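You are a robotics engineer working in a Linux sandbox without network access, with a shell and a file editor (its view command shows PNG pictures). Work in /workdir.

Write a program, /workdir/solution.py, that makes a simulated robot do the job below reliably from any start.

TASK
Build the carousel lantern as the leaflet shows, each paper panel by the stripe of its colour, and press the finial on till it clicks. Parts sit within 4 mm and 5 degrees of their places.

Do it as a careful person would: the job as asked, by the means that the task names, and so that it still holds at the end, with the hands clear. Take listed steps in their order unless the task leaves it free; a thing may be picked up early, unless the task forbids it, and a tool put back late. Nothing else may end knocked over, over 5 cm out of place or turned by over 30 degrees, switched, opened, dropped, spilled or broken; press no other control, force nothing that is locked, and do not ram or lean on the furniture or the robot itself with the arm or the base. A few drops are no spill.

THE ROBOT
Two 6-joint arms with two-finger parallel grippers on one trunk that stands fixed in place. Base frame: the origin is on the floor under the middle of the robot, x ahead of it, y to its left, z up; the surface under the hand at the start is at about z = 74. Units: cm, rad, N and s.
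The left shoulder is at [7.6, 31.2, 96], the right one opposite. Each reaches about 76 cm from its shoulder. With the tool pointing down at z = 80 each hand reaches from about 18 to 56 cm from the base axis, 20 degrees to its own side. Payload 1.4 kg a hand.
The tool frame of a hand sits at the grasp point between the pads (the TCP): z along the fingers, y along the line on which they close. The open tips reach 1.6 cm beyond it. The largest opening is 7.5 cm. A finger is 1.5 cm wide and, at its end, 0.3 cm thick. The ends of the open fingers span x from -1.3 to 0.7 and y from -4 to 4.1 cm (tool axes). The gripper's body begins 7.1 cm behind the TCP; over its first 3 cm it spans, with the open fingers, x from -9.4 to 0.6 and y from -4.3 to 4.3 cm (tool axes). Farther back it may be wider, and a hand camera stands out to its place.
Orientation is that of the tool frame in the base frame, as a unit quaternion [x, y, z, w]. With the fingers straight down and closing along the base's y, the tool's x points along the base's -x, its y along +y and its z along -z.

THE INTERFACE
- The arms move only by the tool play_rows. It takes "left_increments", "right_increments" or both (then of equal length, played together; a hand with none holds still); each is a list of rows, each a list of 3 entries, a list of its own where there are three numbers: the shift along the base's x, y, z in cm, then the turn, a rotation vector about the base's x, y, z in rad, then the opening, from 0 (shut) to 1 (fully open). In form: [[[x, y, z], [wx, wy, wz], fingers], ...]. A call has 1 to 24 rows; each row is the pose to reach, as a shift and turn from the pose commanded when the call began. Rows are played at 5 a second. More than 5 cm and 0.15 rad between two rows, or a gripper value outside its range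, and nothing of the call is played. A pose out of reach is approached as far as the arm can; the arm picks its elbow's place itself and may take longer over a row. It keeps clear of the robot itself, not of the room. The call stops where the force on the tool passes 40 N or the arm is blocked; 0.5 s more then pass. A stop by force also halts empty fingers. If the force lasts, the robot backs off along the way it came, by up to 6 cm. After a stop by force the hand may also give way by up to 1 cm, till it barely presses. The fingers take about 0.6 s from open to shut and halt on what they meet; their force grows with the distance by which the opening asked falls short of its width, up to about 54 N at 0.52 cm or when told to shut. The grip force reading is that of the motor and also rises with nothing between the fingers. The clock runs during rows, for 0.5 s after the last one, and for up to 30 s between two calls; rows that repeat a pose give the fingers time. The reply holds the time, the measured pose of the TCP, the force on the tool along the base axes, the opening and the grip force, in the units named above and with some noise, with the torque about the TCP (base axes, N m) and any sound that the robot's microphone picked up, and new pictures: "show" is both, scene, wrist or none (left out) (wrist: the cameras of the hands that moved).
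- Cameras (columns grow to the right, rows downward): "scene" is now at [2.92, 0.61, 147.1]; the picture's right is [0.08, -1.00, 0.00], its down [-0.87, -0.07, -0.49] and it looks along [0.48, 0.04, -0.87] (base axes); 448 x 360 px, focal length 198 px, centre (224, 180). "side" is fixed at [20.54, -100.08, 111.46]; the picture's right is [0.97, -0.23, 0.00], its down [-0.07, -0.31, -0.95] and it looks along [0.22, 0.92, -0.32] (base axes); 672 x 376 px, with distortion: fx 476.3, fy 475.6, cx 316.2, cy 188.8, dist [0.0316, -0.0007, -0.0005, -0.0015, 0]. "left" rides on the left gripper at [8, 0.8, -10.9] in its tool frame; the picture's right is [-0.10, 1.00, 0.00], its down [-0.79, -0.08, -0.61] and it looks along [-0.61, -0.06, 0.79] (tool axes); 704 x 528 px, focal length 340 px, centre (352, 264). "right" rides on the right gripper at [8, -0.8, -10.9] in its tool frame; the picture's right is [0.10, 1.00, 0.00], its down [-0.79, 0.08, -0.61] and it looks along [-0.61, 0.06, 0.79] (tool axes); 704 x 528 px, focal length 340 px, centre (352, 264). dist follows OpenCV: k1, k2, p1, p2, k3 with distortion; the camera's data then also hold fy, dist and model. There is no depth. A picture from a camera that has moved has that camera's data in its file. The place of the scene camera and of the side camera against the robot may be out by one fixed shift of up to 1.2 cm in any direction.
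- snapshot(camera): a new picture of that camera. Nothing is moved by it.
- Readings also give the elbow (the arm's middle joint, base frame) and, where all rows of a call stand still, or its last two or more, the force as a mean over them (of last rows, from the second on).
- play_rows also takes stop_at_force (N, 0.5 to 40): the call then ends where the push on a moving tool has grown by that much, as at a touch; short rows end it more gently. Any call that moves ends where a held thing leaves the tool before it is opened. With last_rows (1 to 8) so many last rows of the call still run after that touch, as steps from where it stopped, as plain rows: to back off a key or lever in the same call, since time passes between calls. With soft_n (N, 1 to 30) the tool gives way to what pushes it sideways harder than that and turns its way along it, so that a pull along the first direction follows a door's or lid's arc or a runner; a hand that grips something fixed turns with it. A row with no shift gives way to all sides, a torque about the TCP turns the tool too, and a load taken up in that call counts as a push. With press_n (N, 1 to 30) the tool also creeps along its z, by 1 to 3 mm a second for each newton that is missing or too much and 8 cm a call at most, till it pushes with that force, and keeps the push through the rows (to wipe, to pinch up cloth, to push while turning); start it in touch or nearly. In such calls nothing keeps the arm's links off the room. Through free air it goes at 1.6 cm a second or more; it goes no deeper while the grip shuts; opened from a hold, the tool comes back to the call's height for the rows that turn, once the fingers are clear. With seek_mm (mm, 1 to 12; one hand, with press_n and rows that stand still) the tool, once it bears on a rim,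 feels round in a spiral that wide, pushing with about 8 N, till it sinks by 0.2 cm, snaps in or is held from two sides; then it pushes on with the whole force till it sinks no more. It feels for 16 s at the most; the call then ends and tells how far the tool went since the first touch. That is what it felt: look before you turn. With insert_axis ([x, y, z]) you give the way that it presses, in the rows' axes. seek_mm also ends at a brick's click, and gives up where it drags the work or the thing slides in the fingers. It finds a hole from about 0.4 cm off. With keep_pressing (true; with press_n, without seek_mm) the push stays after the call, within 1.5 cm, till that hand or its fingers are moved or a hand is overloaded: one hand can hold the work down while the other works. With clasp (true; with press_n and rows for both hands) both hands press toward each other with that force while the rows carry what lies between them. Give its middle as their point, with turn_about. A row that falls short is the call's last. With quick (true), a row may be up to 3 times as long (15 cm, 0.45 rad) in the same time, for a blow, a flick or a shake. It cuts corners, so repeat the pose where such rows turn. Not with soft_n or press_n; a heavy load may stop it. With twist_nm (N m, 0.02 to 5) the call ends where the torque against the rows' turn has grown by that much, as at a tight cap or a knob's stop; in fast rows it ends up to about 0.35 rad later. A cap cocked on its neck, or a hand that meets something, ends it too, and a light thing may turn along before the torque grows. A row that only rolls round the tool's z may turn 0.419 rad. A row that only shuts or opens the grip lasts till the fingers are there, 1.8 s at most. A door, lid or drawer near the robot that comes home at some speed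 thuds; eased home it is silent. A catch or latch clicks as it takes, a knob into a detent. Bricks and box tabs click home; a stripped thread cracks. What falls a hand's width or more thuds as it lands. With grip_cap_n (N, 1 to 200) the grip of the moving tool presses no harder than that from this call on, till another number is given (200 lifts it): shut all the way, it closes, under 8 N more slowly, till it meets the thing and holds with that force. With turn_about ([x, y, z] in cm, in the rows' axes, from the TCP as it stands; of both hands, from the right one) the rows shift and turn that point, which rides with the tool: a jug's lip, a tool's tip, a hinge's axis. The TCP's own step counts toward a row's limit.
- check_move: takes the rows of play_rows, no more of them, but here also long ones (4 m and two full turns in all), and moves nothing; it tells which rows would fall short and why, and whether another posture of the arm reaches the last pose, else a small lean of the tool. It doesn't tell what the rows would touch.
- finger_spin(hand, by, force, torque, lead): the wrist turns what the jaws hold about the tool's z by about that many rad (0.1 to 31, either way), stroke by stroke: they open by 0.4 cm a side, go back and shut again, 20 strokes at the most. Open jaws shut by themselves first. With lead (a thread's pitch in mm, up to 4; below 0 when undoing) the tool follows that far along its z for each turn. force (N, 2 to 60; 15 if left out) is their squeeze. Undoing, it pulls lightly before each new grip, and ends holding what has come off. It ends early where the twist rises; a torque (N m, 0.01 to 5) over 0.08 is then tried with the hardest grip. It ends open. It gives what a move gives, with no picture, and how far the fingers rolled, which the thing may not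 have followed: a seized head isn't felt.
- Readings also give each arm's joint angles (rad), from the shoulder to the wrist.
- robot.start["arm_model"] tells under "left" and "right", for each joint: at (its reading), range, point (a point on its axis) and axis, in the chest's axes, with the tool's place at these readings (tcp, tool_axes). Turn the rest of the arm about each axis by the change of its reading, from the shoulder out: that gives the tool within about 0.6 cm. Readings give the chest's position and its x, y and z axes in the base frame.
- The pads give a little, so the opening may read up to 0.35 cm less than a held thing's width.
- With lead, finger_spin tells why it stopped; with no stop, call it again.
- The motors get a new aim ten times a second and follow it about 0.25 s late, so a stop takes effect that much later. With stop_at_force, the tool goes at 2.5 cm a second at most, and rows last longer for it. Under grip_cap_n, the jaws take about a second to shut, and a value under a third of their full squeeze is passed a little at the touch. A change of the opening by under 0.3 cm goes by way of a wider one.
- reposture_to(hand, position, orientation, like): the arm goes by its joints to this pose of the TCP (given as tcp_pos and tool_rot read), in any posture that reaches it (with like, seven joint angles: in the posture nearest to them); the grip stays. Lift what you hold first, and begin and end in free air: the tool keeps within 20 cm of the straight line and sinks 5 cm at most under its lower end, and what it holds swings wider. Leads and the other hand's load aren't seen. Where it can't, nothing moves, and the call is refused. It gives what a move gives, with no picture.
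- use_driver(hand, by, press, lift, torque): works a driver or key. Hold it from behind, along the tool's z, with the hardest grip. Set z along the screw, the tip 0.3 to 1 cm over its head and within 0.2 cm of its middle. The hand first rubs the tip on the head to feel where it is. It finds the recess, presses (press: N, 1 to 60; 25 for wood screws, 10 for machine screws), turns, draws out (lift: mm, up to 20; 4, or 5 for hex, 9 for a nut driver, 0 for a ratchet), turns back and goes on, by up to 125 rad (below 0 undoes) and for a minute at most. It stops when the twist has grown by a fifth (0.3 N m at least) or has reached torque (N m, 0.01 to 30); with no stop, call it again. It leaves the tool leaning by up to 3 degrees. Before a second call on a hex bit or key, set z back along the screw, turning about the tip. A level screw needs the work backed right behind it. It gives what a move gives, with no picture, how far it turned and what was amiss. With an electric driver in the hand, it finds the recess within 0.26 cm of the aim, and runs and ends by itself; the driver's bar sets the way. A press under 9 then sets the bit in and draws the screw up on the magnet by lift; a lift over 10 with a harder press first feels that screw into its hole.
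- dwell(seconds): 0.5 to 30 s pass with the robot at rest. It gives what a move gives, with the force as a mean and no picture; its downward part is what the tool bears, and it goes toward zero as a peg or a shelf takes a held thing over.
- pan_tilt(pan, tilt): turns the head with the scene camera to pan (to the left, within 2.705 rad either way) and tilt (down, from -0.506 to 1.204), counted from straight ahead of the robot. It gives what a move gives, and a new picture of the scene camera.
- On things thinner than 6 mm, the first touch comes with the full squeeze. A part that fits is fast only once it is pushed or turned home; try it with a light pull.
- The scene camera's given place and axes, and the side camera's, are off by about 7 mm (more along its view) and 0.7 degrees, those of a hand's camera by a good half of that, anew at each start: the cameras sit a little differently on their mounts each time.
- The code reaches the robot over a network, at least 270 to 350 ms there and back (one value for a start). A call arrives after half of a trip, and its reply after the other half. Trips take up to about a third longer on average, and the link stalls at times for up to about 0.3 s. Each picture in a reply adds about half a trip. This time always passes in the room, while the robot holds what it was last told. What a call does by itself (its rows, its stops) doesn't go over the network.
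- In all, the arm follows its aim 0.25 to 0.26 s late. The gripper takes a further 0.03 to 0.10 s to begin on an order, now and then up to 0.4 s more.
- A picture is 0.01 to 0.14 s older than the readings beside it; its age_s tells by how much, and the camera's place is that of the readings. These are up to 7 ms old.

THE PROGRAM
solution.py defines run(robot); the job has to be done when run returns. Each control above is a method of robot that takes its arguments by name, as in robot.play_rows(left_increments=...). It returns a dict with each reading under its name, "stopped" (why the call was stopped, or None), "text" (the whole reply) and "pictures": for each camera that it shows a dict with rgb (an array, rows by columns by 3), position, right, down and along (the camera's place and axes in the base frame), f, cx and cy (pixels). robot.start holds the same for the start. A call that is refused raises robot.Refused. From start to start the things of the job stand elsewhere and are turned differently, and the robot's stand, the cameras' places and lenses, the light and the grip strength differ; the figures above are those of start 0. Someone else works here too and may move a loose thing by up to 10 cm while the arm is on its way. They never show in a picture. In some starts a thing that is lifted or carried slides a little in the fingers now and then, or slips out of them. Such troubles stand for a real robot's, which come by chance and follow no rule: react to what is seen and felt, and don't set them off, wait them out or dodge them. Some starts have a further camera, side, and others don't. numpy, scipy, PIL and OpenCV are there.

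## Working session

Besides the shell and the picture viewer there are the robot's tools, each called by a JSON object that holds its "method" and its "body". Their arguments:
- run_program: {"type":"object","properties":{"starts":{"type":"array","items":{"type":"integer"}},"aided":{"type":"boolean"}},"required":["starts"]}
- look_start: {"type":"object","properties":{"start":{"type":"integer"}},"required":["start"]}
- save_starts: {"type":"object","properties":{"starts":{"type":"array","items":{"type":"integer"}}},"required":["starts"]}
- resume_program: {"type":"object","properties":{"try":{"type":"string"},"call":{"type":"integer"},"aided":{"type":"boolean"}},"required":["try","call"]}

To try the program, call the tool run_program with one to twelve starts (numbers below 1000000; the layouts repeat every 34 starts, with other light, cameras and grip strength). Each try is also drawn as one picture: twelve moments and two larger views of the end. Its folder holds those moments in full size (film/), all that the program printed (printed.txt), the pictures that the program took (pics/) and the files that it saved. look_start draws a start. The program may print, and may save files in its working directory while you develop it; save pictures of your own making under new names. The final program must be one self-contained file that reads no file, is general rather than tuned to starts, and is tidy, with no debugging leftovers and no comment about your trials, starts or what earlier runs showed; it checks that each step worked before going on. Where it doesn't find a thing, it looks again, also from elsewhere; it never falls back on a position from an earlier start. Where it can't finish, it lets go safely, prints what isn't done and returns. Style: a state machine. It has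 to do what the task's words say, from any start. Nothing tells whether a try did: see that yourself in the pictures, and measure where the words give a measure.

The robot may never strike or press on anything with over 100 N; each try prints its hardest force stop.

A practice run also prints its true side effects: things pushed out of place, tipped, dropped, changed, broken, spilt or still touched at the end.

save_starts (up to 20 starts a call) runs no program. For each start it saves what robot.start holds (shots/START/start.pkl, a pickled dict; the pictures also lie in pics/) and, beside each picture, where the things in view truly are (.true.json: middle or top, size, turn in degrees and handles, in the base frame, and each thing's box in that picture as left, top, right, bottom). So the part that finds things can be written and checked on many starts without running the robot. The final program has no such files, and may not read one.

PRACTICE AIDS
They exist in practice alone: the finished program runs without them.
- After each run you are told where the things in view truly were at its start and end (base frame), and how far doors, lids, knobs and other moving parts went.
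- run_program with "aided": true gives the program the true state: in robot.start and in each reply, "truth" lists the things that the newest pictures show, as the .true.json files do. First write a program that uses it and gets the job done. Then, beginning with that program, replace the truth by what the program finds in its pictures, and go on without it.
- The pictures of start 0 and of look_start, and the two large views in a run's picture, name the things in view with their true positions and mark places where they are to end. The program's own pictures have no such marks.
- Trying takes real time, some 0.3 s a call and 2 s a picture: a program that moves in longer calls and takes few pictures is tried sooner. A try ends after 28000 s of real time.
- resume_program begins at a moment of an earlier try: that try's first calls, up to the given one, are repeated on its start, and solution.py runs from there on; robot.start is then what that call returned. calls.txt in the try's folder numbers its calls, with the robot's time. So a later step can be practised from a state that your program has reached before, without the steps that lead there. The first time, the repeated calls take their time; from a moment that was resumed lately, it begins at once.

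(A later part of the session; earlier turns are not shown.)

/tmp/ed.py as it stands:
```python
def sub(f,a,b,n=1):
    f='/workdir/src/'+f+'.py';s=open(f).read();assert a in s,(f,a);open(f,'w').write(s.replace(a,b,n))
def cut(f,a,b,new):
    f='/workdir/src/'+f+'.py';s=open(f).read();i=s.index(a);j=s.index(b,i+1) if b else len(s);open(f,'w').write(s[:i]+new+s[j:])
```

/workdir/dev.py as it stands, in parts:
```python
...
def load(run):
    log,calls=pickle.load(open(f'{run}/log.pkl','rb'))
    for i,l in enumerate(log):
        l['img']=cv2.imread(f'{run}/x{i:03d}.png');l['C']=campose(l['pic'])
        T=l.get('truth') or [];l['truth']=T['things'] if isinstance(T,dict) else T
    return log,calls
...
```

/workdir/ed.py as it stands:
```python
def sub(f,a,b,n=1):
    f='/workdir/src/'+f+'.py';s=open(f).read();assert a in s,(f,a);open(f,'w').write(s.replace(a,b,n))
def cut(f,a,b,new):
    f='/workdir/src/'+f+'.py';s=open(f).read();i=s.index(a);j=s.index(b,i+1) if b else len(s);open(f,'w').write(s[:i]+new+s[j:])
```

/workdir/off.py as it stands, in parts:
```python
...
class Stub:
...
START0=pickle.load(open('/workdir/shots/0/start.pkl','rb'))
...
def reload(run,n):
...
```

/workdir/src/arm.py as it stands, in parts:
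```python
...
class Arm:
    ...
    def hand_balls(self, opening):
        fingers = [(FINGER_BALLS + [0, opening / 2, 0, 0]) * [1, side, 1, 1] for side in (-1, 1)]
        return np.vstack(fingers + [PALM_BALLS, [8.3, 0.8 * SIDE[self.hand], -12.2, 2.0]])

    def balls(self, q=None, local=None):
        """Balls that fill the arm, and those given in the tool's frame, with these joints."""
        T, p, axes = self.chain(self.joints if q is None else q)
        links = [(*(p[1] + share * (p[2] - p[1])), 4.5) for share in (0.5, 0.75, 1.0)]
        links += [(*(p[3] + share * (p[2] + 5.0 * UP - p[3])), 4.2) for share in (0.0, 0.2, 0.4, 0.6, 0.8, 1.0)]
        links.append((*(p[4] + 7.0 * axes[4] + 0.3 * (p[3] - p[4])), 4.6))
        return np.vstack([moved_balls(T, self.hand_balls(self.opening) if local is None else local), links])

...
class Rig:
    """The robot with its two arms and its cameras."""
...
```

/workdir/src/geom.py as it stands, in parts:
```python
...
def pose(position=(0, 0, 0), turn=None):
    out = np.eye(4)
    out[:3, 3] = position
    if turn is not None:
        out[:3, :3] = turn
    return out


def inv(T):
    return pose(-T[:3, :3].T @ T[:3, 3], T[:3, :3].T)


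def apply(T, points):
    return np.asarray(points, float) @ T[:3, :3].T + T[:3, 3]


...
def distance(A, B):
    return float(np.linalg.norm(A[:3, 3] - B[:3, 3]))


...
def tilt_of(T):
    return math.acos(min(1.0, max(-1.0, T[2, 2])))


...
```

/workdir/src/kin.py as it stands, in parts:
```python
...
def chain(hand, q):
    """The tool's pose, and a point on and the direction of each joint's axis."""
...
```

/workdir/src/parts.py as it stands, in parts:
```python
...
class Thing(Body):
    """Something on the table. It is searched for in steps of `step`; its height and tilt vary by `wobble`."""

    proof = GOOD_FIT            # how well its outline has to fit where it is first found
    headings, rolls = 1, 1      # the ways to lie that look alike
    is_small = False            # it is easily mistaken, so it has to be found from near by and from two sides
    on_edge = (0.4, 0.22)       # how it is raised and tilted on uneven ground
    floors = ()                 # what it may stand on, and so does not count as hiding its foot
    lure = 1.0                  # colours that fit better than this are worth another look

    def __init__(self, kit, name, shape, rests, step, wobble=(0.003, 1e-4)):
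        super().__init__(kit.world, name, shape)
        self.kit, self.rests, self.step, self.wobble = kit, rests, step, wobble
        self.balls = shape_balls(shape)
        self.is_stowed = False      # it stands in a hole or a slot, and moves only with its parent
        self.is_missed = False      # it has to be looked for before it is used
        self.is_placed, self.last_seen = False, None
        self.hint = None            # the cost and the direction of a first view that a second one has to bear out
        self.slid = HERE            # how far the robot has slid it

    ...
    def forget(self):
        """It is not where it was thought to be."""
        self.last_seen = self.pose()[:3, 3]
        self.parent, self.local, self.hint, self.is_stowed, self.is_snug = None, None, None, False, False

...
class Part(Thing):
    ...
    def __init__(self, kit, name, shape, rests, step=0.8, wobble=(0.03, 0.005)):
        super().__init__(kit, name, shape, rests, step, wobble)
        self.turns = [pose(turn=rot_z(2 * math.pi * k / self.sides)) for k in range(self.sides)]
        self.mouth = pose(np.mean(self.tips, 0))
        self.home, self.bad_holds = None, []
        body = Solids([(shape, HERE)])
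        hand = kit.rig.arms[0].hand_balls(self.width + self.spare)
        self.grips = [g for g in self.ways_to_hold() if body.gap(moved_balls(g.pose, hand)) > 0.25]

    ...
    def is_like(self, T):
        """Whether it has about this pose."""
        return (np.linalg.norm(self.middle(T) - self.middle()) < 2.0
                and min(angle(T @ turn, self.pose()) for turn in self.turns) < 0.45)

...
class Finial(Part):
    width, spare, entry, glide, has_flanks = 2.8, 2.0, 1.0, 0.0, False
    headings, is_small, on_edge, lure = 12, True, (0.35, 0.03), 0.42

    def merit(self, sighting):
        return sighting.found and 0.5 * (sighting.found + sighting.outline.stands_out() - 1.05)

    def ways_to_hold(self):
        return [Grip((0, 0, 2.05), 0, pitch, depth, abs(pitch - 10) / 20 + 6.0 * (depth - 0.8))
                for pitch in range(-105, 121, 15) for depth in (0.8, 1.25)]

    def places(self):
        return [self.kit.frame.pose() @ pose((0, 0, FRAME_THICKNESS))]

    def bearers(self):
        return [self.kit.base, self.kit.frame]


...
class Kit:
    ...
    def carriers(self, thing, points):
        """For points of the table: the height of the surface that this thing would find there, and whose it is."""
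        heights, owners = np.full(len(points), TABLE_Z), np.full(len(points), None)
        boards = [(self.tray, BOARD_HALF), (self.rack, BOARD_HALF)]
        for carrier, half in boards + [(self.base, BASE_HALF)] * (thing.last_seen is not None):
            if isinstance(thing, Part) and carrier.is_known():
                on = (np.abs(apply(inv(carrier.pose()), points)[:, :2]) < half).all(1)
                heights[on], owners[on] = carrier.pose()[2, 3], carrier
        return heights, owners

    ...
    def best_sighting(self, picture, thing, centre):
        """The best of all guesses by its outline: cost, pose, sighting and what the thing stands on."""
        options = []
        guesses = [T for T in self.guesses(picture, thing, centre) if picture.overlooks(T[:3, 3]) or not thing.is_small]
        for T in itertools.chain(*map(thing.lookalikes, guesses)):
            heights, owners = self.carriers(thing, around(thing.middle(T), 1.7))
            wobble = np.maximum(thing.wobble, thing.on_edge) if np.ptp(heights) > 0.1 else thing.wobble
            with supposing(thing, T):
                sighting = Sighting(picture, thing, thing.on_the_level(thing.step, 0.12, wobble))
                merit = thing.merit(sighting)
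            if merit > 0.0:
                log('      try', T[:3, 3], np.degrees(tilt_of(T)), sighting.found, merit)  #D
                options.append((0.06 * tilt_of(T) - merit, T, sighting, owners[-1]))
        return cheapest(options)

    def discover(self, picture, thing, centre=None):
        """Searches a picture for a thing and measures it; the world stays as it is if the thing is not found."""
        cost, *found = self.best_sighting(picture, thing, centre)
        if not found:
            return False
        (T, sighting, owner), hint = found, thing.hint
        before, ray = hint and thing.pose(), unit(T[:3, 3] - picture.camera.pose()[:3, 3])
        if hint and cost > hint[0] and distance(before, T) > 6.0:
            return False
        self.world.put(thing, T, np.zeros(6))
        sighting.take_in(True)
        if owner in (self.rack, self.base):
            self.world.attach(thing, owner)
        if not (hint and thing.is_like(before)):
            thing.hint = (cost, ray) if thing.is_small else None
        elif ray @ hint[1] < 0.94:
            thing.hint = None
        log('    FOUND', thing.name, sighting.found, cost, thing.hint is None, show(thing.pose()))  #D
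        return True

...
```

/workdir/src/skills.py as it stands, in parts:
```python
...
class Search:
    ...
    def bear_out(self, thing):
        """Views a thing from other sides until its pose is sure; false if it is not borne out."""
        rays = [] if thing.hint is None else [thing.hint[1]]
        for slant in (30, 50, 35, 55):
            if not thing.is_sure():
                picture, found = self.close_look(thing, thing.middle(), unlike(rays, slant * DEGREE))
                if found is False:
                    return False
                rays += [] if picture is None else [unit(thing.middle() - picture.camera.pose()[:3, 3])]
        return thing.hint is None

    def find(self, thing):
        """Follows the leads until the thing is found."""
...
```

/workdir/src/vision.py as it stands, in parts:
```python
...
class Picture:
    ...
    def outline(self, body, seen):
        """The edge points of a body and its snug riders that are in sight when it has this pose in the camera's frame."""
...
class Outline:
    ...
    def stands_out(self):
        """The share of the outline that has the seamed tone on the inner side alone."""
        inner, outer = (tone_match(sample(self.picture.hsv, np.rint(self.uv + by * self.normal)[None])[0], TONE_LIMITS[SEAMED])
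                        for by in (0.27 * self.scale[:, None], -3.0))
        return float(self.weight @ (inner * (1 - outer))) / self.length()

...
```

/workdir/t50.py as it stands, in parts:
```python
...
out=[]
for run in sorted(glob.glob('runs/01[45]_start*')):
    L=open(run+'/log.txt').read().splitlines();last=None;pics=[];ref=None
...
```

```bash
cd /workdir; export OMP_NUM_THREADS=1 OPENBLAS_NUM_THREADS=1; cat > /tmp/e4.py <<'E'
exec(open('/workdir/ed.py').read())
sub('parts',"    lure = 1.0                  # colours that fit better than this are worth another look\n","")
sub('parts',"headings, is_small, on_edge, lure = 12, True, (0.35, 0.03), 0.42","headings, is_small, on_edge = 12, True, (0.35, 0.03)")
sub('parts',"sighting.outline.stands_out() - 1.05)","sighting.outline.stands_out() - 1.12 - 0.1 * tilt_of(self.pose()))")
sub('parts',"""        self.last_seen = self.pose()[:3, 3]
""","""        self.last_seen = self.last_seen if self.hint else self.pose()[:3, 3]
""")
sub('parts',"self.is_placed, self.last_seen = False, None\n","self.is_placed, self.last_seen = False, None\n        self.home = None            # where a hand has taken it from\n")
sub('parts',"self.home, self.bad_holds = None, []","self.bad_holds = []")
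sub('parts',"* (thing.last_seen is not None):","* (thing.home is not None):")
sub('parts',"""        for T in itertools.chain(*map(thing.lookalikes, guesses)):
""","""        for T in itertools.chain(*map(thing.lookalikes, guesses)):
""")
sub('parts',"""        if hint and cost > hint[0] and distance(before, T) > 6.0:
            return False
""","""        if hint and cost > hint[0] + 0.1 * (distance(before, T) < 6.0) and not thing.is_like(picture.camera.pose() @ sighting.seen):
            return False
""")
sub('skills',"for slant in (30, 50, 35, 55):","for slant in (30, 50, 35, 45, 25, 40):")
E
python /tmp/e4.py; awk '$1>=1436 && $1<=1445' runs/015_start15/log.txt | cut -c1-200; awk '$1>=1498 && $1<=1600' runs/015_start15/log.txt | grep -v -E "see |guess" | cut -c1-230 | head -50; grep -h "would meet" runs/01[2-5]*/log.txt | sed 's/.*would meet/would meet/' | cut -c1-30 | sort | uniq -c; grep -l "meet the other arm" runs/*/log.txt
```

```text
1436   PIC 361 right call 818
1436     see finial 0.45 chi 5 len 204 sh 0.70 far 1.5 mm[0.5 -1.2 -0.8] deg[-0.1 0.1 -0.3]
1438     nudge [ -0.    6.4  -0.    0.  -15.   -0. ] [  0.9  14.   -0.7  -0.3 -23.6  -1.2] [15.  37.3 13.2 12.6 16.1  8.1]
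1440     nudge [-0.  -9.1  0.   0.  11.7  0. ] [ -0.1 -24.7   0.3   0.3  14.   -0.3] [15.  44.7 13.2 12.6 15.9  8.1]
1441     nudge [-0.  18.8  0.   2.6 -6.7  3.5] [-0.1 24.6  0.4  5.9 -3.3  3.1] [15.  33.4 13.2 12.6  9.6  8.1]
1443     nudge [ -0.  -10.4  -0.   -5.1   0.    2.4] [ -0.5 -32.3   0.9 -10.    0.    0.8] [15.  36.7 13.2 21.5 14.1  8.5]
1443 set mm[-8.0 -4.6 -3.7] deg[1.1 -0.1 -1.0]
1443 TROUBLE Trouble('the fingers do not get round the finial')
1443 == RECOVER finial cpu 257.89
1445 == CHOOSE finial cpu 257.90
1445 pick finial 1.75 right
1445 == TAKE finial cpu 258.29
1445   path right 2 gap 2.76 from 2.85
1498   PIC 370 left call 846
1498   PIC 371 right call 847
1498     MISS base 0.35 chi 2 len 403 sh 0.38 far 0.8 
1498 == FIT finial cpu 269.77
1502   PIC 372 left call 849
1502   PIC 373 right call 850
1502     MISS base 0.39 chi 5 len 501 sh 0.43 far 0.9 
1502   vague 0.44
1502   path left 4 gap 4.10 from 3.21
1514 NOTE call 851 play_rows ['left hand out of reach, approached as far as the arm can: row 1 (row 1: the arm would meet the other arm; short by 0.4 cm and 0.035 rad)'] None
1514 TROUBLE Trouble('the left arm was stopped on its way')
1514 == RECOVER finial cpu 279.92
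1516 == BRING finial cpu 279.92
1516 way 0.19 0.19 1 slack 0.00
1516   path right 2 gap 1.81 from 1.67
1518 NOTE call 854 play_rows ['right hand out of reach, approached as far as the arm can: row 1 (row 1: the arm would meet the other arm; short by 1.6 cm and 0.052 rad)'] None
1518 TROUBLE Trouble('the right arm was stopped on its way')
1518 == RECOVER finial cpu 279.95
1518 == BRING finial cpu 279.95
1518 way 0.19 0.19 1 slack 0.00
1518   path right 2 gap 1.81 from 1.70
1519 NOTE call 856 play_rows ['right hand out of reach, approached as far as the arm can: row 1 (row 1: the arm would meet the other arm; short by 0.6 cm and 0.035 rad)'] None
1519 TROUBLE Trouble('the right arm was stopped on its way')
1519 == RECOVER finial cpu 279.98
1519 == BRING finial cpu 279.98
1519 way 0.19 0.19 1 slack 0.00
1519   path right 2 gap 1.81 from 1.72
1520 NOTE call 858 play_rows ['right hand out of reach, approached as far as the arm can: row 1 (row 1: the arm would meet the other arm; short by 0.5 cm and 0.035 rad)'] None
1520 TROUBLE Trouble('the right arm was stopped on its way')
1520 == GIVE_UP finial cpu 280.00
1520   path right 4 gap 2.64 from 1.74
1525   PIC 374 right call 861
1530     nudge [ -0.   27.3  -0.  -23.8 -15.6 -13.8] [ -2.2   8.6  -0.1 -32.9  -5.9 -19.9] [15.  30.4 13.2 21.1 12.5 11.4]
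1531     nudge [-0.  21.2 -0.   8.8 -7.4 -4.1] [-2.4 11.1  0.8 13.7  0.7  0.5] [15.  40.1 13.2 12.6 20.5  7.2]
1532     nudge [  0.    6.   -0.   -0.   -7.3 -15. ] [  1.7  -4.2   3.5  -0.4  -2.3 -24.6] [15.  45.3 13.2 12.6 25.6 12.7]
1534     nudge [-0.  15.2 -0.  -9.  -4.7  0. ] [ -1.4   4.2   3.  -10.7  -0.1   5.2] [15.  49.6 13.2 15.3 25.6 10.4]
1535     nudge [ 0.   5.6 -0.   0.  -3.9 -8.1] [-0.5 -5.8  1.9  0.6  0.2 -8. ] [15.  49.6 13.2 12.6 25.6  7.2]
1543 SKIP finial
1543 == CHOOSE None cpu 280.72
1543 == TIDY None cpu 280.72
1543 find rack [39.9 33.1 74.7]
1543   path left 2 gap 4.46 from 3.97
1548   PIC 375 left call 873
1550   path left 2 gap 2.67 from 4.51
1554   PIC 376 left call 876
1557   PIC 377 left call 878
1559     nudge [-0.  13.5  0.  -7.   6.8 -3.8] [ 0.6 -2.8  2.9 -6.7 11.9 -3.3] [14.3 25.7 21.5 19.7 19.8  7.2]
1560     nudge [-0.  17.7 -0.   0.  -8.9  2.9] [-1.   0.2  0.9 -1.1 -8.6  6.7] [14.3 34.1 21.5 12.6 18.6  7.2]
1562     nudge [-0.  16.9 -0.   0.   0.  -6.5] [-0.8  5.9  0.5  1.8  0.2 -3.1] [14.3 43.2 21.5 12.6 15.5  7.8]
1563     nudge [-0.   8.9 -0.  -4.4  0.  -3.8] [-2.6 -0.8  0.2  3.4  0.3  0.8] [14.3 48.9 21.5 19.9 15.5 12. ]
     22 would meet the other arm; shor
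     15 would meet the robot's body; s
runs/012_start0/log.txt
runs/012_start25/log.txt
runs/015_start15/log.txt
```

```bash
cd /workdir; export OMP_NUM_THREADS=1 OPENBLAS_NUM_THREADS=1; cat > t56.py <<'E'
exec(open('off.py').read())
log=lambda *a:None
_,B=reload('015_15',374);L=B['left'];_,B=reload('015_15',373);R=B['right']
a,b=L.balls(),R.balls();D=cdist(a[:,:3],b[:,:3])-a[:,3:]-b[:,3];n=len(a)
print(n,len(L.hand_balls(7.5)))
for k in np.argsort(D.ravel())[:6]:
    i,j=divmod(k,n);print(i-n,j-n,D[i,j].round(2),a[i],b[j],apply(inv(L.tool),a[i,:3]),apply(inv(R.tool),b[j,:3]))
for A in (L,R): print(A.hand,A.joints,A.chain(A.joints)[1].round(1).tolist(),A.tool.round(2))
E
python t56.py; grep -B3 -A1 "meet the other arm" runs/012_start0/log.txt runs/012_start25/log.txt | cut -c1-250 | head -40; sed -n 1,92p src/kin.py
```

```text
178 168
-1 -3 4.51 [ 24.963 -10.689 122.807   4.6  ] [ 25.904 -23.83  120.949   4.2  ] [-10.163  -4.325 -18.045] [ -1.133 -20.42  -31.05 ]
-1 -4 4.77 [ 24.963 -10.689 122.807   4.6  ] [ 30.717 -22.469 119.293   4.2  ] [-10.163  -4.325 -18.045] [ -1.054 -15.548 -29.046]
-124 -5 5.0 [ 34.178 -11.191 114.989   1.15 ] [ 35.531 -21.107 117.637   4.2  ] [-8.35  -4.885 -6.1  ] [ -0.976 -10.676 -27.042]
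-130 -6 5.01 [ 34.972 -11.136 114.181   1.1  ] [ 40.344 -19.746 115.981   4.2  ] [-8.08  -4.835 -5.   ] [ -0.898  -5.804 -25.037]
-178 -58 5.05 [ 36.412 -10.272 104.38    0.22 ] [ 42.553 -11.155 101.667   1.5  ] [-0.504 -3.955  1.38 ] [-0.9 -3.2 -8.4]
-177 -58 5.1 [ 36.24  -10.274 104.101   0.22 ] [ 42.553 -11.155 101.667   1.5  ] [-0.176 -3.955  1.38 ] [-0.9 -3.2 -8.4]
left [-1.145  0.365  1.341  0.868  0.879  0.883] [[6.7, 30.5, 95.9], [7.5, 28.7, 95.9], [11.0, 20.1, 120.6], [21.4, -2.8, 123.4], [23.1, -6.4, 117.1], [23.1, -6.4, 117.1]] [[ -0.53  -0.01   0.85  34.94]
 [ -0.01   1.     0.01  -6.33]
 [ -0.85  -0.    -0.53 104.67]
 [  0.     0.     0.     1.  ]]
right [ 0.277  0.624  1.323  1.066  0.524 -1.825] [[4.5, -30.0, 96.1], [6.4, -29.5, 96.1], [21.1, -25.2, 117.6], [45.2, -18.4, 114.3], [46.1, -18.2, 107.0], [46.1, -18.2, 107.0]] [[-0.05  1.   -0.02 45.5 ]
 [ 0.86  0.06  0.51 -5.94]
 [ 0.51  0.01 -0.86 94.91]
 [ 0.    0.    0.    1.  ]]
runs/012_start0/log.txt- 129     nudge [ 0.  -0.   0.  -4.4 -0.  -0. ] [ 0.8 -0.1  0.5 -7.2  0.3 -0. ] [15.  35.7 28.4 15.2 19.6  7.2]
runs/012_start0/log.txt- 130     nudge [ 0.  -0.  -0.   3.8 -0.  -0. ] [ 0.  -0.3 -0.2  7.2 -0.2  0.5] [15.  35.7 28.4 21.7 19.6  7.2]
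runs/012_start0/log.txt- 132     nudge [ 0.  -0.   0.  -4.3 -0.  -0. ] [-0.7  0.3 -0.3 -2.5  0.  -0.7] [15.  35.7 28.4 13.4 19.6  7.2]
runs/012_start0/log.txt: 133 NOTE call 70 play_rows ['left hand out of reach, approached as far as the arm can: row 1 (row 1: the arm would meet the other arm; short by 0.4 cm and 0.017 rad)'] None
runs/012_start0/log.txt- 133   PIC 24 left call 71
--
runs/012_start25/log.txt-  97     see base 0.85 chi 2 len 1003 mm[0.0 -0.1 -0.1] deg[0.0 -0.0 -0.0]
runs/012_start25/log.txt-  97     see post 1 0.92 chi 2 len 492 mm[0.1 -0.3 -0.0] deg[0.0 -0.0 -0.0]
runs/012_start25/log.txt-  97   lined [ 0.2  0.  -1.3] [-0.   0.2 -0.2]
runs/012_start25/log.txt: 100 NOTE call 44 play_rows ['left hand out of reach, approached as far as the arm can: row 6 (row 6: the arm would meet the other arm; short by 0.4 cm and 0.017 rad)'] None
runs/012_start25/log.txt- 100   PIC 20 left call 45
--
runs/012_start25/log.txt- 158     nudge [-0.  -4.7 -0.  -2.7  0.   5.3] [ 0.4  3.3 -5.8 -1.8  0.9  4.2] [15.  49.6 22.  17.4 17.2  7.3]
runs/012_start25/log.txt- 159     nudge [-0. -0.  0.  4.  0. -0.] [-1.1  1.1  0.2  8.8  0.4 -0.5] [15.  32.1 22.  19.  17.2  8.6]
runs/012_start25/log.txt- 160     nudge [-0.  -6.4  0.  -5.1  0.   2.2] [ 1.1 -0.8 -0.2 -4.1 -1.   3.6] [15.  49.6 22.  17.9 17.2  8.6]
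runs/012_start25/log.txt: 162 NOTE call 95 play_rows ['left hand out of reach, approached as far as the arm can: row 4 (row 4: the arm would meet the other arm; short by 0.5 cm and 0.035 rad)'] None
runs/012_start25/log.txt- 162   PIC 40 left call 96
--
runs/012_start25/log.txt- 162     see base 0.86 chi 0 len 839 mm[0.1 -0.1 -0.0] deg[-0.0 -0.0 -0.0]
runs/012_start25/log.txt- 162     see post 1 0.91 chi 2 len 481 mm[0.1 -0.2 -0.1] deg[0.0 -0.0 -0.0]
runs/012_start25/log.txt- 162 >> d post 1 mm[-3.2 4.1 -2.6] deg[2.7 3.5 0.3] byread [-2.5  3.2 -2.4] F [-3.9  4.5  3.5] lag [-0.4  7.6 -0.8 -0.9  0.3 -1.5]
runs/012_start25/log.txt: 166 NOTE call 99 play_rows ['left hand out of reach, approached as far as the arm can: row 2 (row 2: the arm would meet the other arm; short by 0.3 cm and 0.017 rad)'] None
runs/012_start25/log.txt- 166   PIC 42 left call 100
--
runs/012_start25/log.txt- 166     see post 1 0.90 chi 5 len 464 mm[0.1 -0.3 -0.1] deg[0.0 -0.0 -0.0]
runs/012_start25/log.txt- 166   lined [ 1.4 -3.5  9.4] [-1.2 -1.  -0. ]
runs/012_start25/log.txt- 169     nudge [  0.  -13.3 -14.9  -0.   -0.    7.5] [ -0.2  -6.9 -42.7   4.4   1.6   7.8] [15.  49.6 22.  15.9 17.2  7.2]
runs/012_start25/log.txt: 171 NOTE call 103 play_rows ['left hand out of reach, approached as far as the arm can: row 2 (row 2: the arm would meet the other arm; short by 2.3 cm and 0.07 rad)'] None
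runs/012_start25/log.txt- 171   PIC 44 left call 104
--
runs/012_start25/log.txt- 181     nudge [ 0.  -8.5 -0.  -3.8  8.9 -0. ] [-5.5 -0.1 -0.5  4.9 12.  -0.5] [15.  49.6 22.  28.7 19.5  7.2]
runs/012_start25/log.txt- 182     nudge [ 0.  -7.7  0.  -8.5  6.6  2.2] [-2.6 -0.2  0.6 -3.6  4.  -0.2] [15.  49.6 22.  33.6 16.9  7.2]
runs/012_start25/log.txt- 184     nudge [ 0.  -7.1 -0.  -5.   7.1  3.2] [ 0.1  1.  -1.1  0.4  6.8  1.4] [15.  49.6 22.  33.6 19.1 10.1]
runs/012_start25/log.txt: 185 NOTE call 115 play_rows ['left hand out of reach, approached as far as the arm can: row 1 (row 1: the arm would meet the other arm; short by 0.3 cm and 0.017 rad)'] None
runs/012_start25/log.txt- 185   PIC 48 left call 116
--
runs/012_start25/log.txt- 188     nudge [ 0.  -8.4 -0.  -7.7  3.5  2.2] [ 0.3  3.4 -5.8 -3.7  2.6  0.3] [15.  49.6 22.  33.6 19.3 12.3]
runs/012_start25/log.txt- 189     nudge [ 0.  -9.1  0.   0.  -0.   0.9] [ 2.6 -1.4  0.4  5.5 -0.3 -0.8] [15.  49.6 22.  15.9 20.  14.5]
runs/012_start25/log.txt- 191     nudge [ 0.  -7.7  0.  -5.4 -0.   2.3] [ 0.2 -9.  -0.3 -8.6  0.8  0. ] [15.  49.6 22.  33.6 20.  16.6]
runs/012_start25/log.txt: 192 NOTE call 121 play_rows ['left hand out of reach, approached as far as the arm can: row 2 (row 2: the arm would meet the other arm; short by 0.4 cm and 0.017 rad)'] None


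# ---------------------------------------------------------------- arm kinematics
# Joints, alike for both arms: heading, shoulder, elbow, wrist pitch, wrist swing, roll.

HANDS = ("left", "right")
SIDE = {"left": 1.0, "right": -1.0}
UPPER_ARM, FOREARM, FOREARM_BEND = 26.4, math.hypot(24.5, 6.0), math.atan2(6.0, 24.5)
WRIST_LINK = 7.395
TCP_FROM_WRIST = np.array([4.4, 0.0, 16.63])
JOINT_LOW = np.array([-2.5, -1.535, 0.24, -1.535, -1.535, -2.059])
JOINT_HIGH = np.array([2.5, 2.059, 3.054, 1.535, 1.535, 2.059])
FLIP = np.diag([-1.0, 1.0, -1.0])


def other(hand):
    return "left" if hand == "right" else "right"


def shoulder(hand):
    return np.array([6.0, 30.0 * SIDE[hand], 96.0])


def joints_from_reading(hand, angles):
    s = SIDE[hand]
    return np.array([-s * angles[0], angles[1], angles[3], angles[4],
                     s * (angles[5] - math.pi / 2), s * angles[6]])


def chain(hand, q):
    """The tool's pose, and a point on and the direction of each joint's axis."""
    ch, sh = math.cos(q[0]), math.sin(q[0])
    ahead, across = np.array([ch, sh, 0.0]), np.array([-sh, ch, 0.0])
    p0 = shoulder(hand)
    p1 = p0 + 2.0 * ahead
    p2 = p1 + UPPER_ARM * (math.sin(q[1]) * ahead + math.cos(q[1]) * UP)
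    a = q[1] + q[2] - FOREARM_BEND
    p3 = p2 + FOREARM * (math.sin(a) * ahead + math.cos(a) * UP)
    a = q[1] + q[2] + q[3] - math.pi
    swing_axis = math.cos(a) * ahead - math.sin(a) * UP
    link = math.sin(a) * ahead + math.cos(a) * UP
    p4 = p3 - WRIST_LINK * link
    c, s = math.cos(q[4]), math.sin(q[4])
    side, back = c * across + s * link, c * link - s * across
    c, s = math.cos(q[5]), math.sin(q[5])
    R = np.array([-c * swing_axis - s * side, c * side - s * swing_axis, -back]).T
    return (pose(p4 + R @ TCP_FROM_WRIST, R), np.array([p0, p1, p2, p3, p4, p4]),
            np.array([UP, across, across, across, swing_axis, back]))


def forward(hand, q):
    return chain(hand, q)[0]


def jacobian(hand, q):
    T, points, axes = chain(hand, q)
    return np.vstack([np.cross(axes, T[:3, 3] - points).T, axes.T])


def inverse(hand, T):
    """The elbow-up joints for a tool pose, or None beyond the arm's length."""
    R = T[:3, :3]
    w = T[:3, 3] - R @ TCP_FROM_WRIST - shoulder(hand)
    heading = math.atan2(w[1], w[0])
    ch, sh = math.cos(heading), math.sin(heading)
    M = np.array([[ch, sh, 0.0], [-sh, ch, 0.0], [0.0, 0.0, 1.0]]) @ R @ FLIP
    pitch = math.atan2(M[0, 2], M[2, 2])
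    swing = -math.asin(min(1.0, max(-1.0, M[1, 2])))
    roll = math.atan2(M[1, 0], M[1, 1])
    r = math.hypot(w[0], w[1]) - 2.0 + WRIST_LINK * math.sin(pitch)
    z = w[2] + WRIST_LINK * math.cos(pitch)
    c = (r * r + z * z - UPPER_ARM ** 2 - FOREARM ** 2) / (2 * UPPER_ARM * FOREARM)
    if abs(c) >= 1.0:
        return None
    bend = math.acos(c)
    lift = math.atan2(r, z) - math.atan2(FOREARM * math.sin(bend), UPPER_ARM + FOREARM * c)
    elbow = bend + FOREARM_BEND
    return np.array([heading, lift, elbow, wrap(pitch + math.pi - lift - elbow), swing, roll])


def joint_margin(q):
    """How far (rad) the nearest joint is from its end, or the elbow from being stretched."""
    room = np.minimum(q - JOINT_LOW, JOINT_HIGH - q)
    room[2] = min(0.5 * (q[2] - JOINT_LOW[2] - 0.15), JOINT_HIGH[2] - q[2])
    return float(room.min())


def camera_mount(hand):
    """The nominal pose of a hand's camera in its tool frame."""
    s = SIDE[hand]
    R = np.array([[-0.0975 * s, 0.9952, 0.0], [-0.7871, -0.077 * s, -0.612], [-0.6091, -0.0597 * s, 0.7908]]).T
    return pose([8.0, 0.78 * s, -10.9], Rotation.from_matrix(R).as_matrix())
```

```bash
cd /workdir; export OMP_NUM_THREADS=1 OPENBLAS_NUM_THREADS=1; cat > t57.py <<'E'
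exec(open('off.py').read())
log=lambda *a:None
rig=Rig(Stub(START0));L,R=rig.arms;rows=[]
def seg(a,b,c,d):
    s=np.linspace(0,1,21)[:,None];return cdist(a+s*(b-a),c+s*(d-c)).min()
def feats(qs):
    out=[];P=[]
    for A,q in zip((L,R),qs):
        T,p,ax=chain(A.hand,q);P.append({'upper':(p[1],p[2]),'fore':(p[2],p[3]),'link':(p[3],p[4]),'hand':(p[4],apply(T,np.array([-4.4,0,-7.]))),'fing':(apply(T,np.array([-4.4,0,-7.])),T[:3,3]),'cam':(apply(T,np.array([8,0,-12.])),)*2,'mot':(p[4]+7*ax[4]+.3*(p[3]-p[4]),)*2})
    D={}
    for a in P[0]:
        for b in P[1]:
            k=tuple(sorted((a,b)));D[k]=min(D.get(k,99),seg(*P[0][a],*P[1][b]))
    return D
def st(run,n): return [s['read'] for s in pickle.loads(zlib.decompress(open(f'{run}/p{n:03d}.pkl','rb').read()))['state']['arms']]
bad=feats([st('runs/015_start15',374)[0],st('runs/015_start15',373)[1]])
bad2=[feats(st('runs/012_start25',n)) for n in (20,40,48)]+[feats(st('runs/012_start0',24))]
last=None
for run in sorted(glob.glob('runs/015_start*')):
    for f in sorted(glob.glob(run+'/p[0-9]*.pkl'))[::2]:
        q=st(run,int(f[-7:-4]))
        if last is not None and np.abs(np.array(q)-last).max()<.1: continue
        last=np.array(q);rows.append(feats(q))
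print(len(rows))
for k in bad:
    v=np.sort([r[k] for r in rows]);print(k,'bad %.1f'%bad[k],'012:',[round(b[k],1) for b in bad2],'ok min',v[[0,1,3,10]].round(1),'<<<' if bad[k]<v[1]+.3 else '')
E
python t57.py
```

```text
1489
('upper', 'upper') bad 46.8 012: [np.float64(45.1), np.float64(45.9), np.float64(45.0), np.float64(44.9)] ok min [33.9 33.9 35.  37.4] 
('fore', 'upper') bad 23.2 012: [np.float64(34.3), np.float64(35.1), np.float64(34.0), np.float64(34.1)] ok min [14.8 14.8 17.2 20.3] 
('link', 'upper') bad 18.2 012: [np.float64(34.3), np.float64(35.1), np.float64(34.0), np.float64(34.1)] ok min [14.8 14.8 17.  18.1] 
('hand', 'upper') bad 18.2 012: [np.float64(35.1), np.float64(35.8), np.float64(34.8), np.float64(34.5)] ok min [15.8 16.8 17.1 17.9] 
('fing', 'upper') bad 20.1 012: [np.float64(39.8), np.float64(40.4), np.float64(39.6), np.float64(38.6)] ok min [15.7 17.6 18.4 19.9] 
('cam', 'upper') bad 19.9 012: [np.float64(31.2), np.float64(31.9), np.float64(31.2), np.float64(30.7)] ok min [14.7 16.5 18.9 19.9] 
('mot', 'upper') bad 15.7 012: [np.float64(34.4), np.float64(34.9), np.float64(34.0), np.float64(34.1)] ok min [12.5 12.7 12.9 14.2] 
('fore', 'fore') bad 23.0 012: [np.float64(21.1), np.float64(22.6), np.float64(21.0), np.float64(21.9)] ok min [12.6 13.2 17.  19.3] 
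('fore', 'link') bad 17.6 012: [np.float64(20.7), np.float64(22.2), np.float64(20.6), np.float64(21.3)] ok min [12.6 13.2 16.7 17.7] 
('fore', 'hand') bad 15.3 012: [np.float64(18.3), np.float64(19.1), np.float64(18.4), np.float64(18.7)] ok min [14.2 14.5 14.6 15.2] 
('fing', 'fore') bad 15.3 012: [np.float64(18.3), np.float64(19.1), np.float64(18.4), np.float64(18.7)] ok min [13.5 13.6 14.1 14.9] 
('cam', 'fore') bad 21.4 012: [np.float64(27.6), np.float64(28.8), np.float64(27.7), np.float64(28.1)] ok min [15.3 16.3 16.4 17.4] 
('fore', 'mot') bad 15.1 012: [np.float64(15.9), np.float64(17.2), np.float64(15.7), np.float64(16.6)] ok min [10.2 11.3 11.9 12.3] 
('link', 'link') bad 27.2 012: [np.float64(19.7), np.float64(21.0), np.float64(19.6), np.float64(20.2)] ok min [16.5 16.7 16.9 19. ] 
('hand', 'link') bad 19.5 012: [np.float64(13.0), np.float64(14.0), np.float64(13.0), np.float64(13.3)] ok min [12.8 12.9 13.1 13.5] 
('fing', 'link') bad 16.7 012: [np.float64(13.0), np.float64(14.0), np.float64(13.0), np.float64(13.3)] ok min [11.1 11.2 11.7 12.5] 
('cam', 'link') bad 26.1 012: [np.float64(24.8), np.float64(25.9), np.float64(24.9), np.float64(25.4)] ok min [10.4 10.8 10.9 12.1] 
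('link', 'mot') bad 25.8 012: [np.float64(15.2), np.float64(16.5), np.float64(15.0), np.float64(16.0)] ok min [12.3 13.3 13.8 14.5] 
('hand', 'hand') bad 21.0 012: [np.float64(12.1), np.float64(13.2), np.float64(12.1), np.float64(12.3)] ok min [12.3 12.3 12.6 12.9] 
('fing', 'hand') bad 15.3 012: [np.float64(10.4), np.float64(11.1), np.float64(10.5), np.float64(10.1)] ok min [7.8 8.1 8.4 9.6] 
('cam', 'hand') bad 16.7 012: [np.float64(16.8), np.float64(17.8), np.float64(17.0), np.float64(17.2)] ok min [7.8 7.9 8.3 9.8] 
('hand', 'mot') bad 25.2 012: [np.float64(11.7), np.float64(12.3), np.float64(11.7), np.float64(12.3)] ok min [12.1 12.5 13.5 14. ] 
('fing', 'fing') bad 15.4 012: [np.float64(9.7), np.float64(10.5), np.float64(9.7), np.float64(9.3)] ok min [3.4 4.  4.3 5.2] 
('cam', 'fing') bad 12.7 012: [np.float64(14.6), np.float64(15.2), np.float64(14.8), np.float64(15.0)] ok min [5.6 6.4 6.6 7.7] 
('fing', 'mot') bad 21.5 012: [np.float64(11.7), np.float64(12.3), np.float64(11.7), np.float64(12.3)] ok min [12.2 12.5 12.6 13.6] 
('cam', 'cam') bad 26.9 012: [np.float64(26.2), np.float64(27.0), np.float64(26.4), np.float64(27.1)] ok min [ 7.5  8.1  8.6 13.4] 
('cam', 'mot') bad 27.8 012: [np.float64(24.5), np.float64(25.4), np.float64(24.5), np.float64(25.0)] ok min [ 9.9  9.9 10.  10.9] 
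('mot', 'mot') bad 33.5 012: [np.float64(13.7), np.float64(15.3), np.float64(13.7), np.float64(14.6)] ok min [13.1 13.2 15.3 16.6] 
```

```bash
cd /workdir; grep -n -E "^ *(849|85[0-9]|86[0-2])[ :.]" runs/015_start15/calls.txt | cut -c1-260; head -3 runs/015_start15/calls.txt | cut -c1-200; cat src/debug.py; ls runs/015_start15/pics | awk -F_ '$1>=1 ' | tail -12
```

```text
849:849 1502.5 s snapshot
850:850 1503.2 s snapshot
851:851 1514.3 s play_rows
852:852 1516.5 s play_rows
853:853 1517.6 s play_rows
854:854 1519.0 s play_rows
855:855 1520.4 s play_rows
856:856 1525.2 s play_rows
857:857 1525.6 s snapshot
858:858 1528.1 s play_rows
859:859 1529.5 s play_rows
860:860 1530.9 s play_rows
861:861 1532.4 s play_rows
862:862 1533.8 s play_rows
1 3.4 s play_rows
2 6.6 s play_rows
3 8.0 s pan_tilt

import traceback as _tb, pickle as _pk, os as _os, time as _time, zlib as _zl
_LOG=open('log.txt','a')
_T=[0.0];_N=[0]
def log(*a):
    with np.printoptions(precision=1,suppress=True,linewidth=200):
        print('%4.0f'%_T[0],*[('%.2f'%x if isinstance(x,float) else x) for x in a],file=_LOG,flush=True)
def show(T):
    return 'mm[%.1f %.1f %.1f] deg[%.1f %.1f %.1f]'%(*10*T[:3,3],*np.degrees(rotvec(T[:3,:3])))
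def dump_state(rig):
    w=rig.world
    return dict(P=w.covariance.copy(),arms=[dict(errors=a.errors.copy(),read=a.read,play=a.play,opening=a.opening,aim=a.aim,trail=a.trail.copy(),lean=a.lean,grip=a.grip,held=a.held and a.held.name) for a in rig.arms],
        bodies=[(n.name,None if n.parent is None else getattr(n.parent,'name',None) or n.parent.hand,n.local,n.slots.start) for n in w.nodes if isinstance(n,Body)])
def instrument(robot):
    class Spy:
        Refused=getattr(robot,'Refused',Exception);start=robot.start;rig=None;calls=0;truth=None
        def __getattr__(s,name):
            def f(**k):
                s.calls+=1;r=getattr(robot,name)(**k)
                if 't' in r: _T[0]=r['t']
                if name=='snapshot': s.data=r['pictures'][k['camera']];s.cam=k['camera'];s.truth=r.get('truth')
                else:
                    ex=[l for l in r['text'].split('\n') if l and not l.startswith(('left_','right_','chest','head','t:','right joints','left joints','right joints allow','left joints allow'))]
                    if ex or r.get('stopped'): log('NOTE call',s.calls,name,ex,r.get('stopped'))
                return r
            return f
    spy=Spy();init=Picture.__init__;loc=Picture.locate
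    def pinit(self,world,*a):
        init(self,world,*a);_N[0]+=1;self.n=_N[0]
        open('p%03d.pkl'%self.n,'wb').write(_zl.compress(_pk.dumps(dict(cam=spy.cam,data={k:v for k,v in spy.data.items() if k!='rgb'},state=dump_state(world.arms[0].rig),rgb=spy.data['rgb'] if spy.cam=='scene' else None,call=spy.calls,truth=spy.truth)),1))
        log('  PIC',self.n,spy.cam,'call',spy.calls)
    def ploc(self,body,*a,**k):
        M=inv(self.camera.pose())@body.pose();f=loc(self,body,*a,**k)
        if f is not None: log('    see' if f else '    MISS',body.name,'%.2f chi %.0f len %.0f sh %.2f far %.1f'%self.last,show(inv(M)@inv(self.camera.pose())@body.pose()) if f else '')
        return f
    Picture.__init__=pinit;Picture.locate=ploc
    return spy
936_left.json
936_left.png
945_left.json
945_left.png
947_left.json
947_left.png
951_left.json
951_left.png
954_left.json
954_left.png
959_right.json
959_right.png
```

```bash
cd /workdir; export OMP_NUM_THREADS=1 OPENBLAS_NUM_THREADS=1; cat > t58.py <<'E'
exec(open('off.py').read())
log=lambda *a:None
def st(run,n): return [s['read'] for s in pickle.loads(zlib.decompress(open(f'{run}/p{n:03d}.pkl','rb').read()))['state']['arms']]
for n in (369,370,372,373,374,375): print(n,st('runs/015_start15',n))
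E
python t58.py; ls runs/015_start15/film; python - <<'E'
import json,glob
for f in sorted(glob.glob('/workdir/runs/015_start15/pics/8[45]*.json')): print(f,json.load(open(f))['position'])
E
```

```text
369 [array([-0.063, -0.081,  1.858,  0.892, -0.856, -1.09 ]), array([ 0.291,  0.606,  1.301,  1.156,  0.49 , -1.825])]
370 [array([-1.154,  0.358,  1.325,  0.826,  0.896,  0.857]), array([ 0.291,  0.607,  1.299,  1.155,  0.489, -1.827])]
372 [array([-1.154,  0.357,  1.326,  0.826,  0.896,  0.857]), array([ 0.278,  0.62 ,  1.325,  1.105,  0.505, -1.82 ])]
373 [array([-1.154,  0.357,  1.326,  0.826,  0.896,  0.857]), array([ 0.278,  0.622,  1.323,  1.106,  0.507, -1.819])]
374 [array([-1.155,  0.352,  1.33 ,  0.822,  0.899,  0.86 ]), array([-0.063,  0.262,  2.047,  0.797,  0.524, -1.692])]
375 [array([-0.318,  0.123,  2.081,  0.825,  0.225,  1.338]), array([-0.123,  0.458,  2.182,  0.463,  0.534, -1.62 ])]
00_0s.png
01_36s.png
02_88s.png
03_151s.png
04_242s.png
05_355s.png
06_566s.png
07_779s.png
08_974s.png
09_1143s.png
10_1409s.png
11_1609s.png
/workdir/runs/015_start15/pics/842_left.json [35.91, 31.09, 103.38]
/workdir/runs/015_start15/pics/843_right.json [32.55, -7.72, 103.61]
/workdir/runs/015_start15/pics/845_left.json [35.91, 31.1, 103.36]
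/workdir/runs/015_start15/pics/846_right.json [32.71, -7.59, 102.56]
/workdir/runs/015_start15/pics/849_left.json [35.89, 31.11, 103.34]
/workdir/runs/015_start15/pics/850_right.json [32.76, -7.61, 102.7]
/workdir/runs/015_start15/pics/852_left.json [35.87, 31.13, 103.33]
/workdir/runs/015_start15/pics/853_right.json [33.04, -7.47, 101.66]
/workdir/runs/015_start15/pics/855_left.json [35.86, 31.14, 103.33]
/workdir/runs/015_start15/pics/856_right.json [32.67, -7.52, 100.86]
```

```bash
cd /workdir; export OMP_NUM_THREADS=1 OPENBLAS_NUM_THREADS=1; cat > t59.py <<'E'
exec(open('off.py').read())
import re
rows=[];P=collections.Counter()
for run in sorted(glob.glob('runs/01[45]_start*')):
    L=open(run+'/log.txt').read().splitlines();cur=None;last=None
    for l in L:
        w=l.split()
        if len(w)<2: continue
        if w[1]=='PIC': last=int(w[2])
        if w[1]=='way' and w[4]=='1' and w[2]!='inf': cur=dict(run=run[5:].replace('start',''),t=w[0],cost=float(w[2]),slack=float(w[6]),fits=0,pic=None)
        if w[1]=='==' and w[2]=='PASS_ON': P['pass']+=1;passing=True
        elif w[1]=='==' and w[2]=='RECOVER' and passing: P['fail']+=1;passing=False;print(run,prev)
        elif w[1]=='==': passing=False
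        prev=l
        if cur:
            if w[1]=='==' and w[2] in('FIT',): cur['name']=' '.join(w[3:-2]);cur['fits']+=1;cur['pic']=cur['pic'] or last
            if w[1]=='TROUBLE' or (w[1]=='==' and w[2]=='CHOOSE'):
                cur['end']=l[l.find('(')+2:-2] if w[1]=='TROUBLE' else 'ok'
                if cur['pic'] and 'panel' in cur['name']:
                    st=pickle.loads(zlib.decompress(open(f"{run}/p{cur['pic']:03d}.pkl",'rb').read()))['state']
                    loc=[b[2] for b in st['bodies'] if b[0]==cur['name']][0];h=inv(loc)
                    cur['tilt']=np.degrees(math.acos(-h[2,2]));cur['sg']=np.sign(h[2,0]);cur['y']=apply(h,np.array([0,0,.8]));rows.append(cur)
                cur=None
print(P)
for r in sorted(rows,key=lambda r:r['tilt']*r['sg']):
    if r['end']!='ok' or r['fits']>1 or r['tilt']>42: print(r['run'],r['t'],r['name'][:5],'pitch %.0f'%(r['tilt']*r['sg']),r['y'][1:].round(1),'cost',r['cost'],'sl',r['slack'],'fits',r['fits'],r['end'][-28:])
print(len(rows),collections.Counter((int(r['tilt']*r['sg']//15*15),r['end']=='ok') for r in rows))
E
python t59.py
```

```text
Traceback (most recent call last):
  File "/workdir/t59.py", line 10, in <module>
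    if w[1]=='way' and w[4]=='1' and w[2]!='inf': cur=dict(run=run[5:].replace('start',''),t=w[0],cost=float(w[2]),slack=float(w[6]),fits=0,pic=None)
                                                                                                                               ~^^^
IndexError: list index out of range
```

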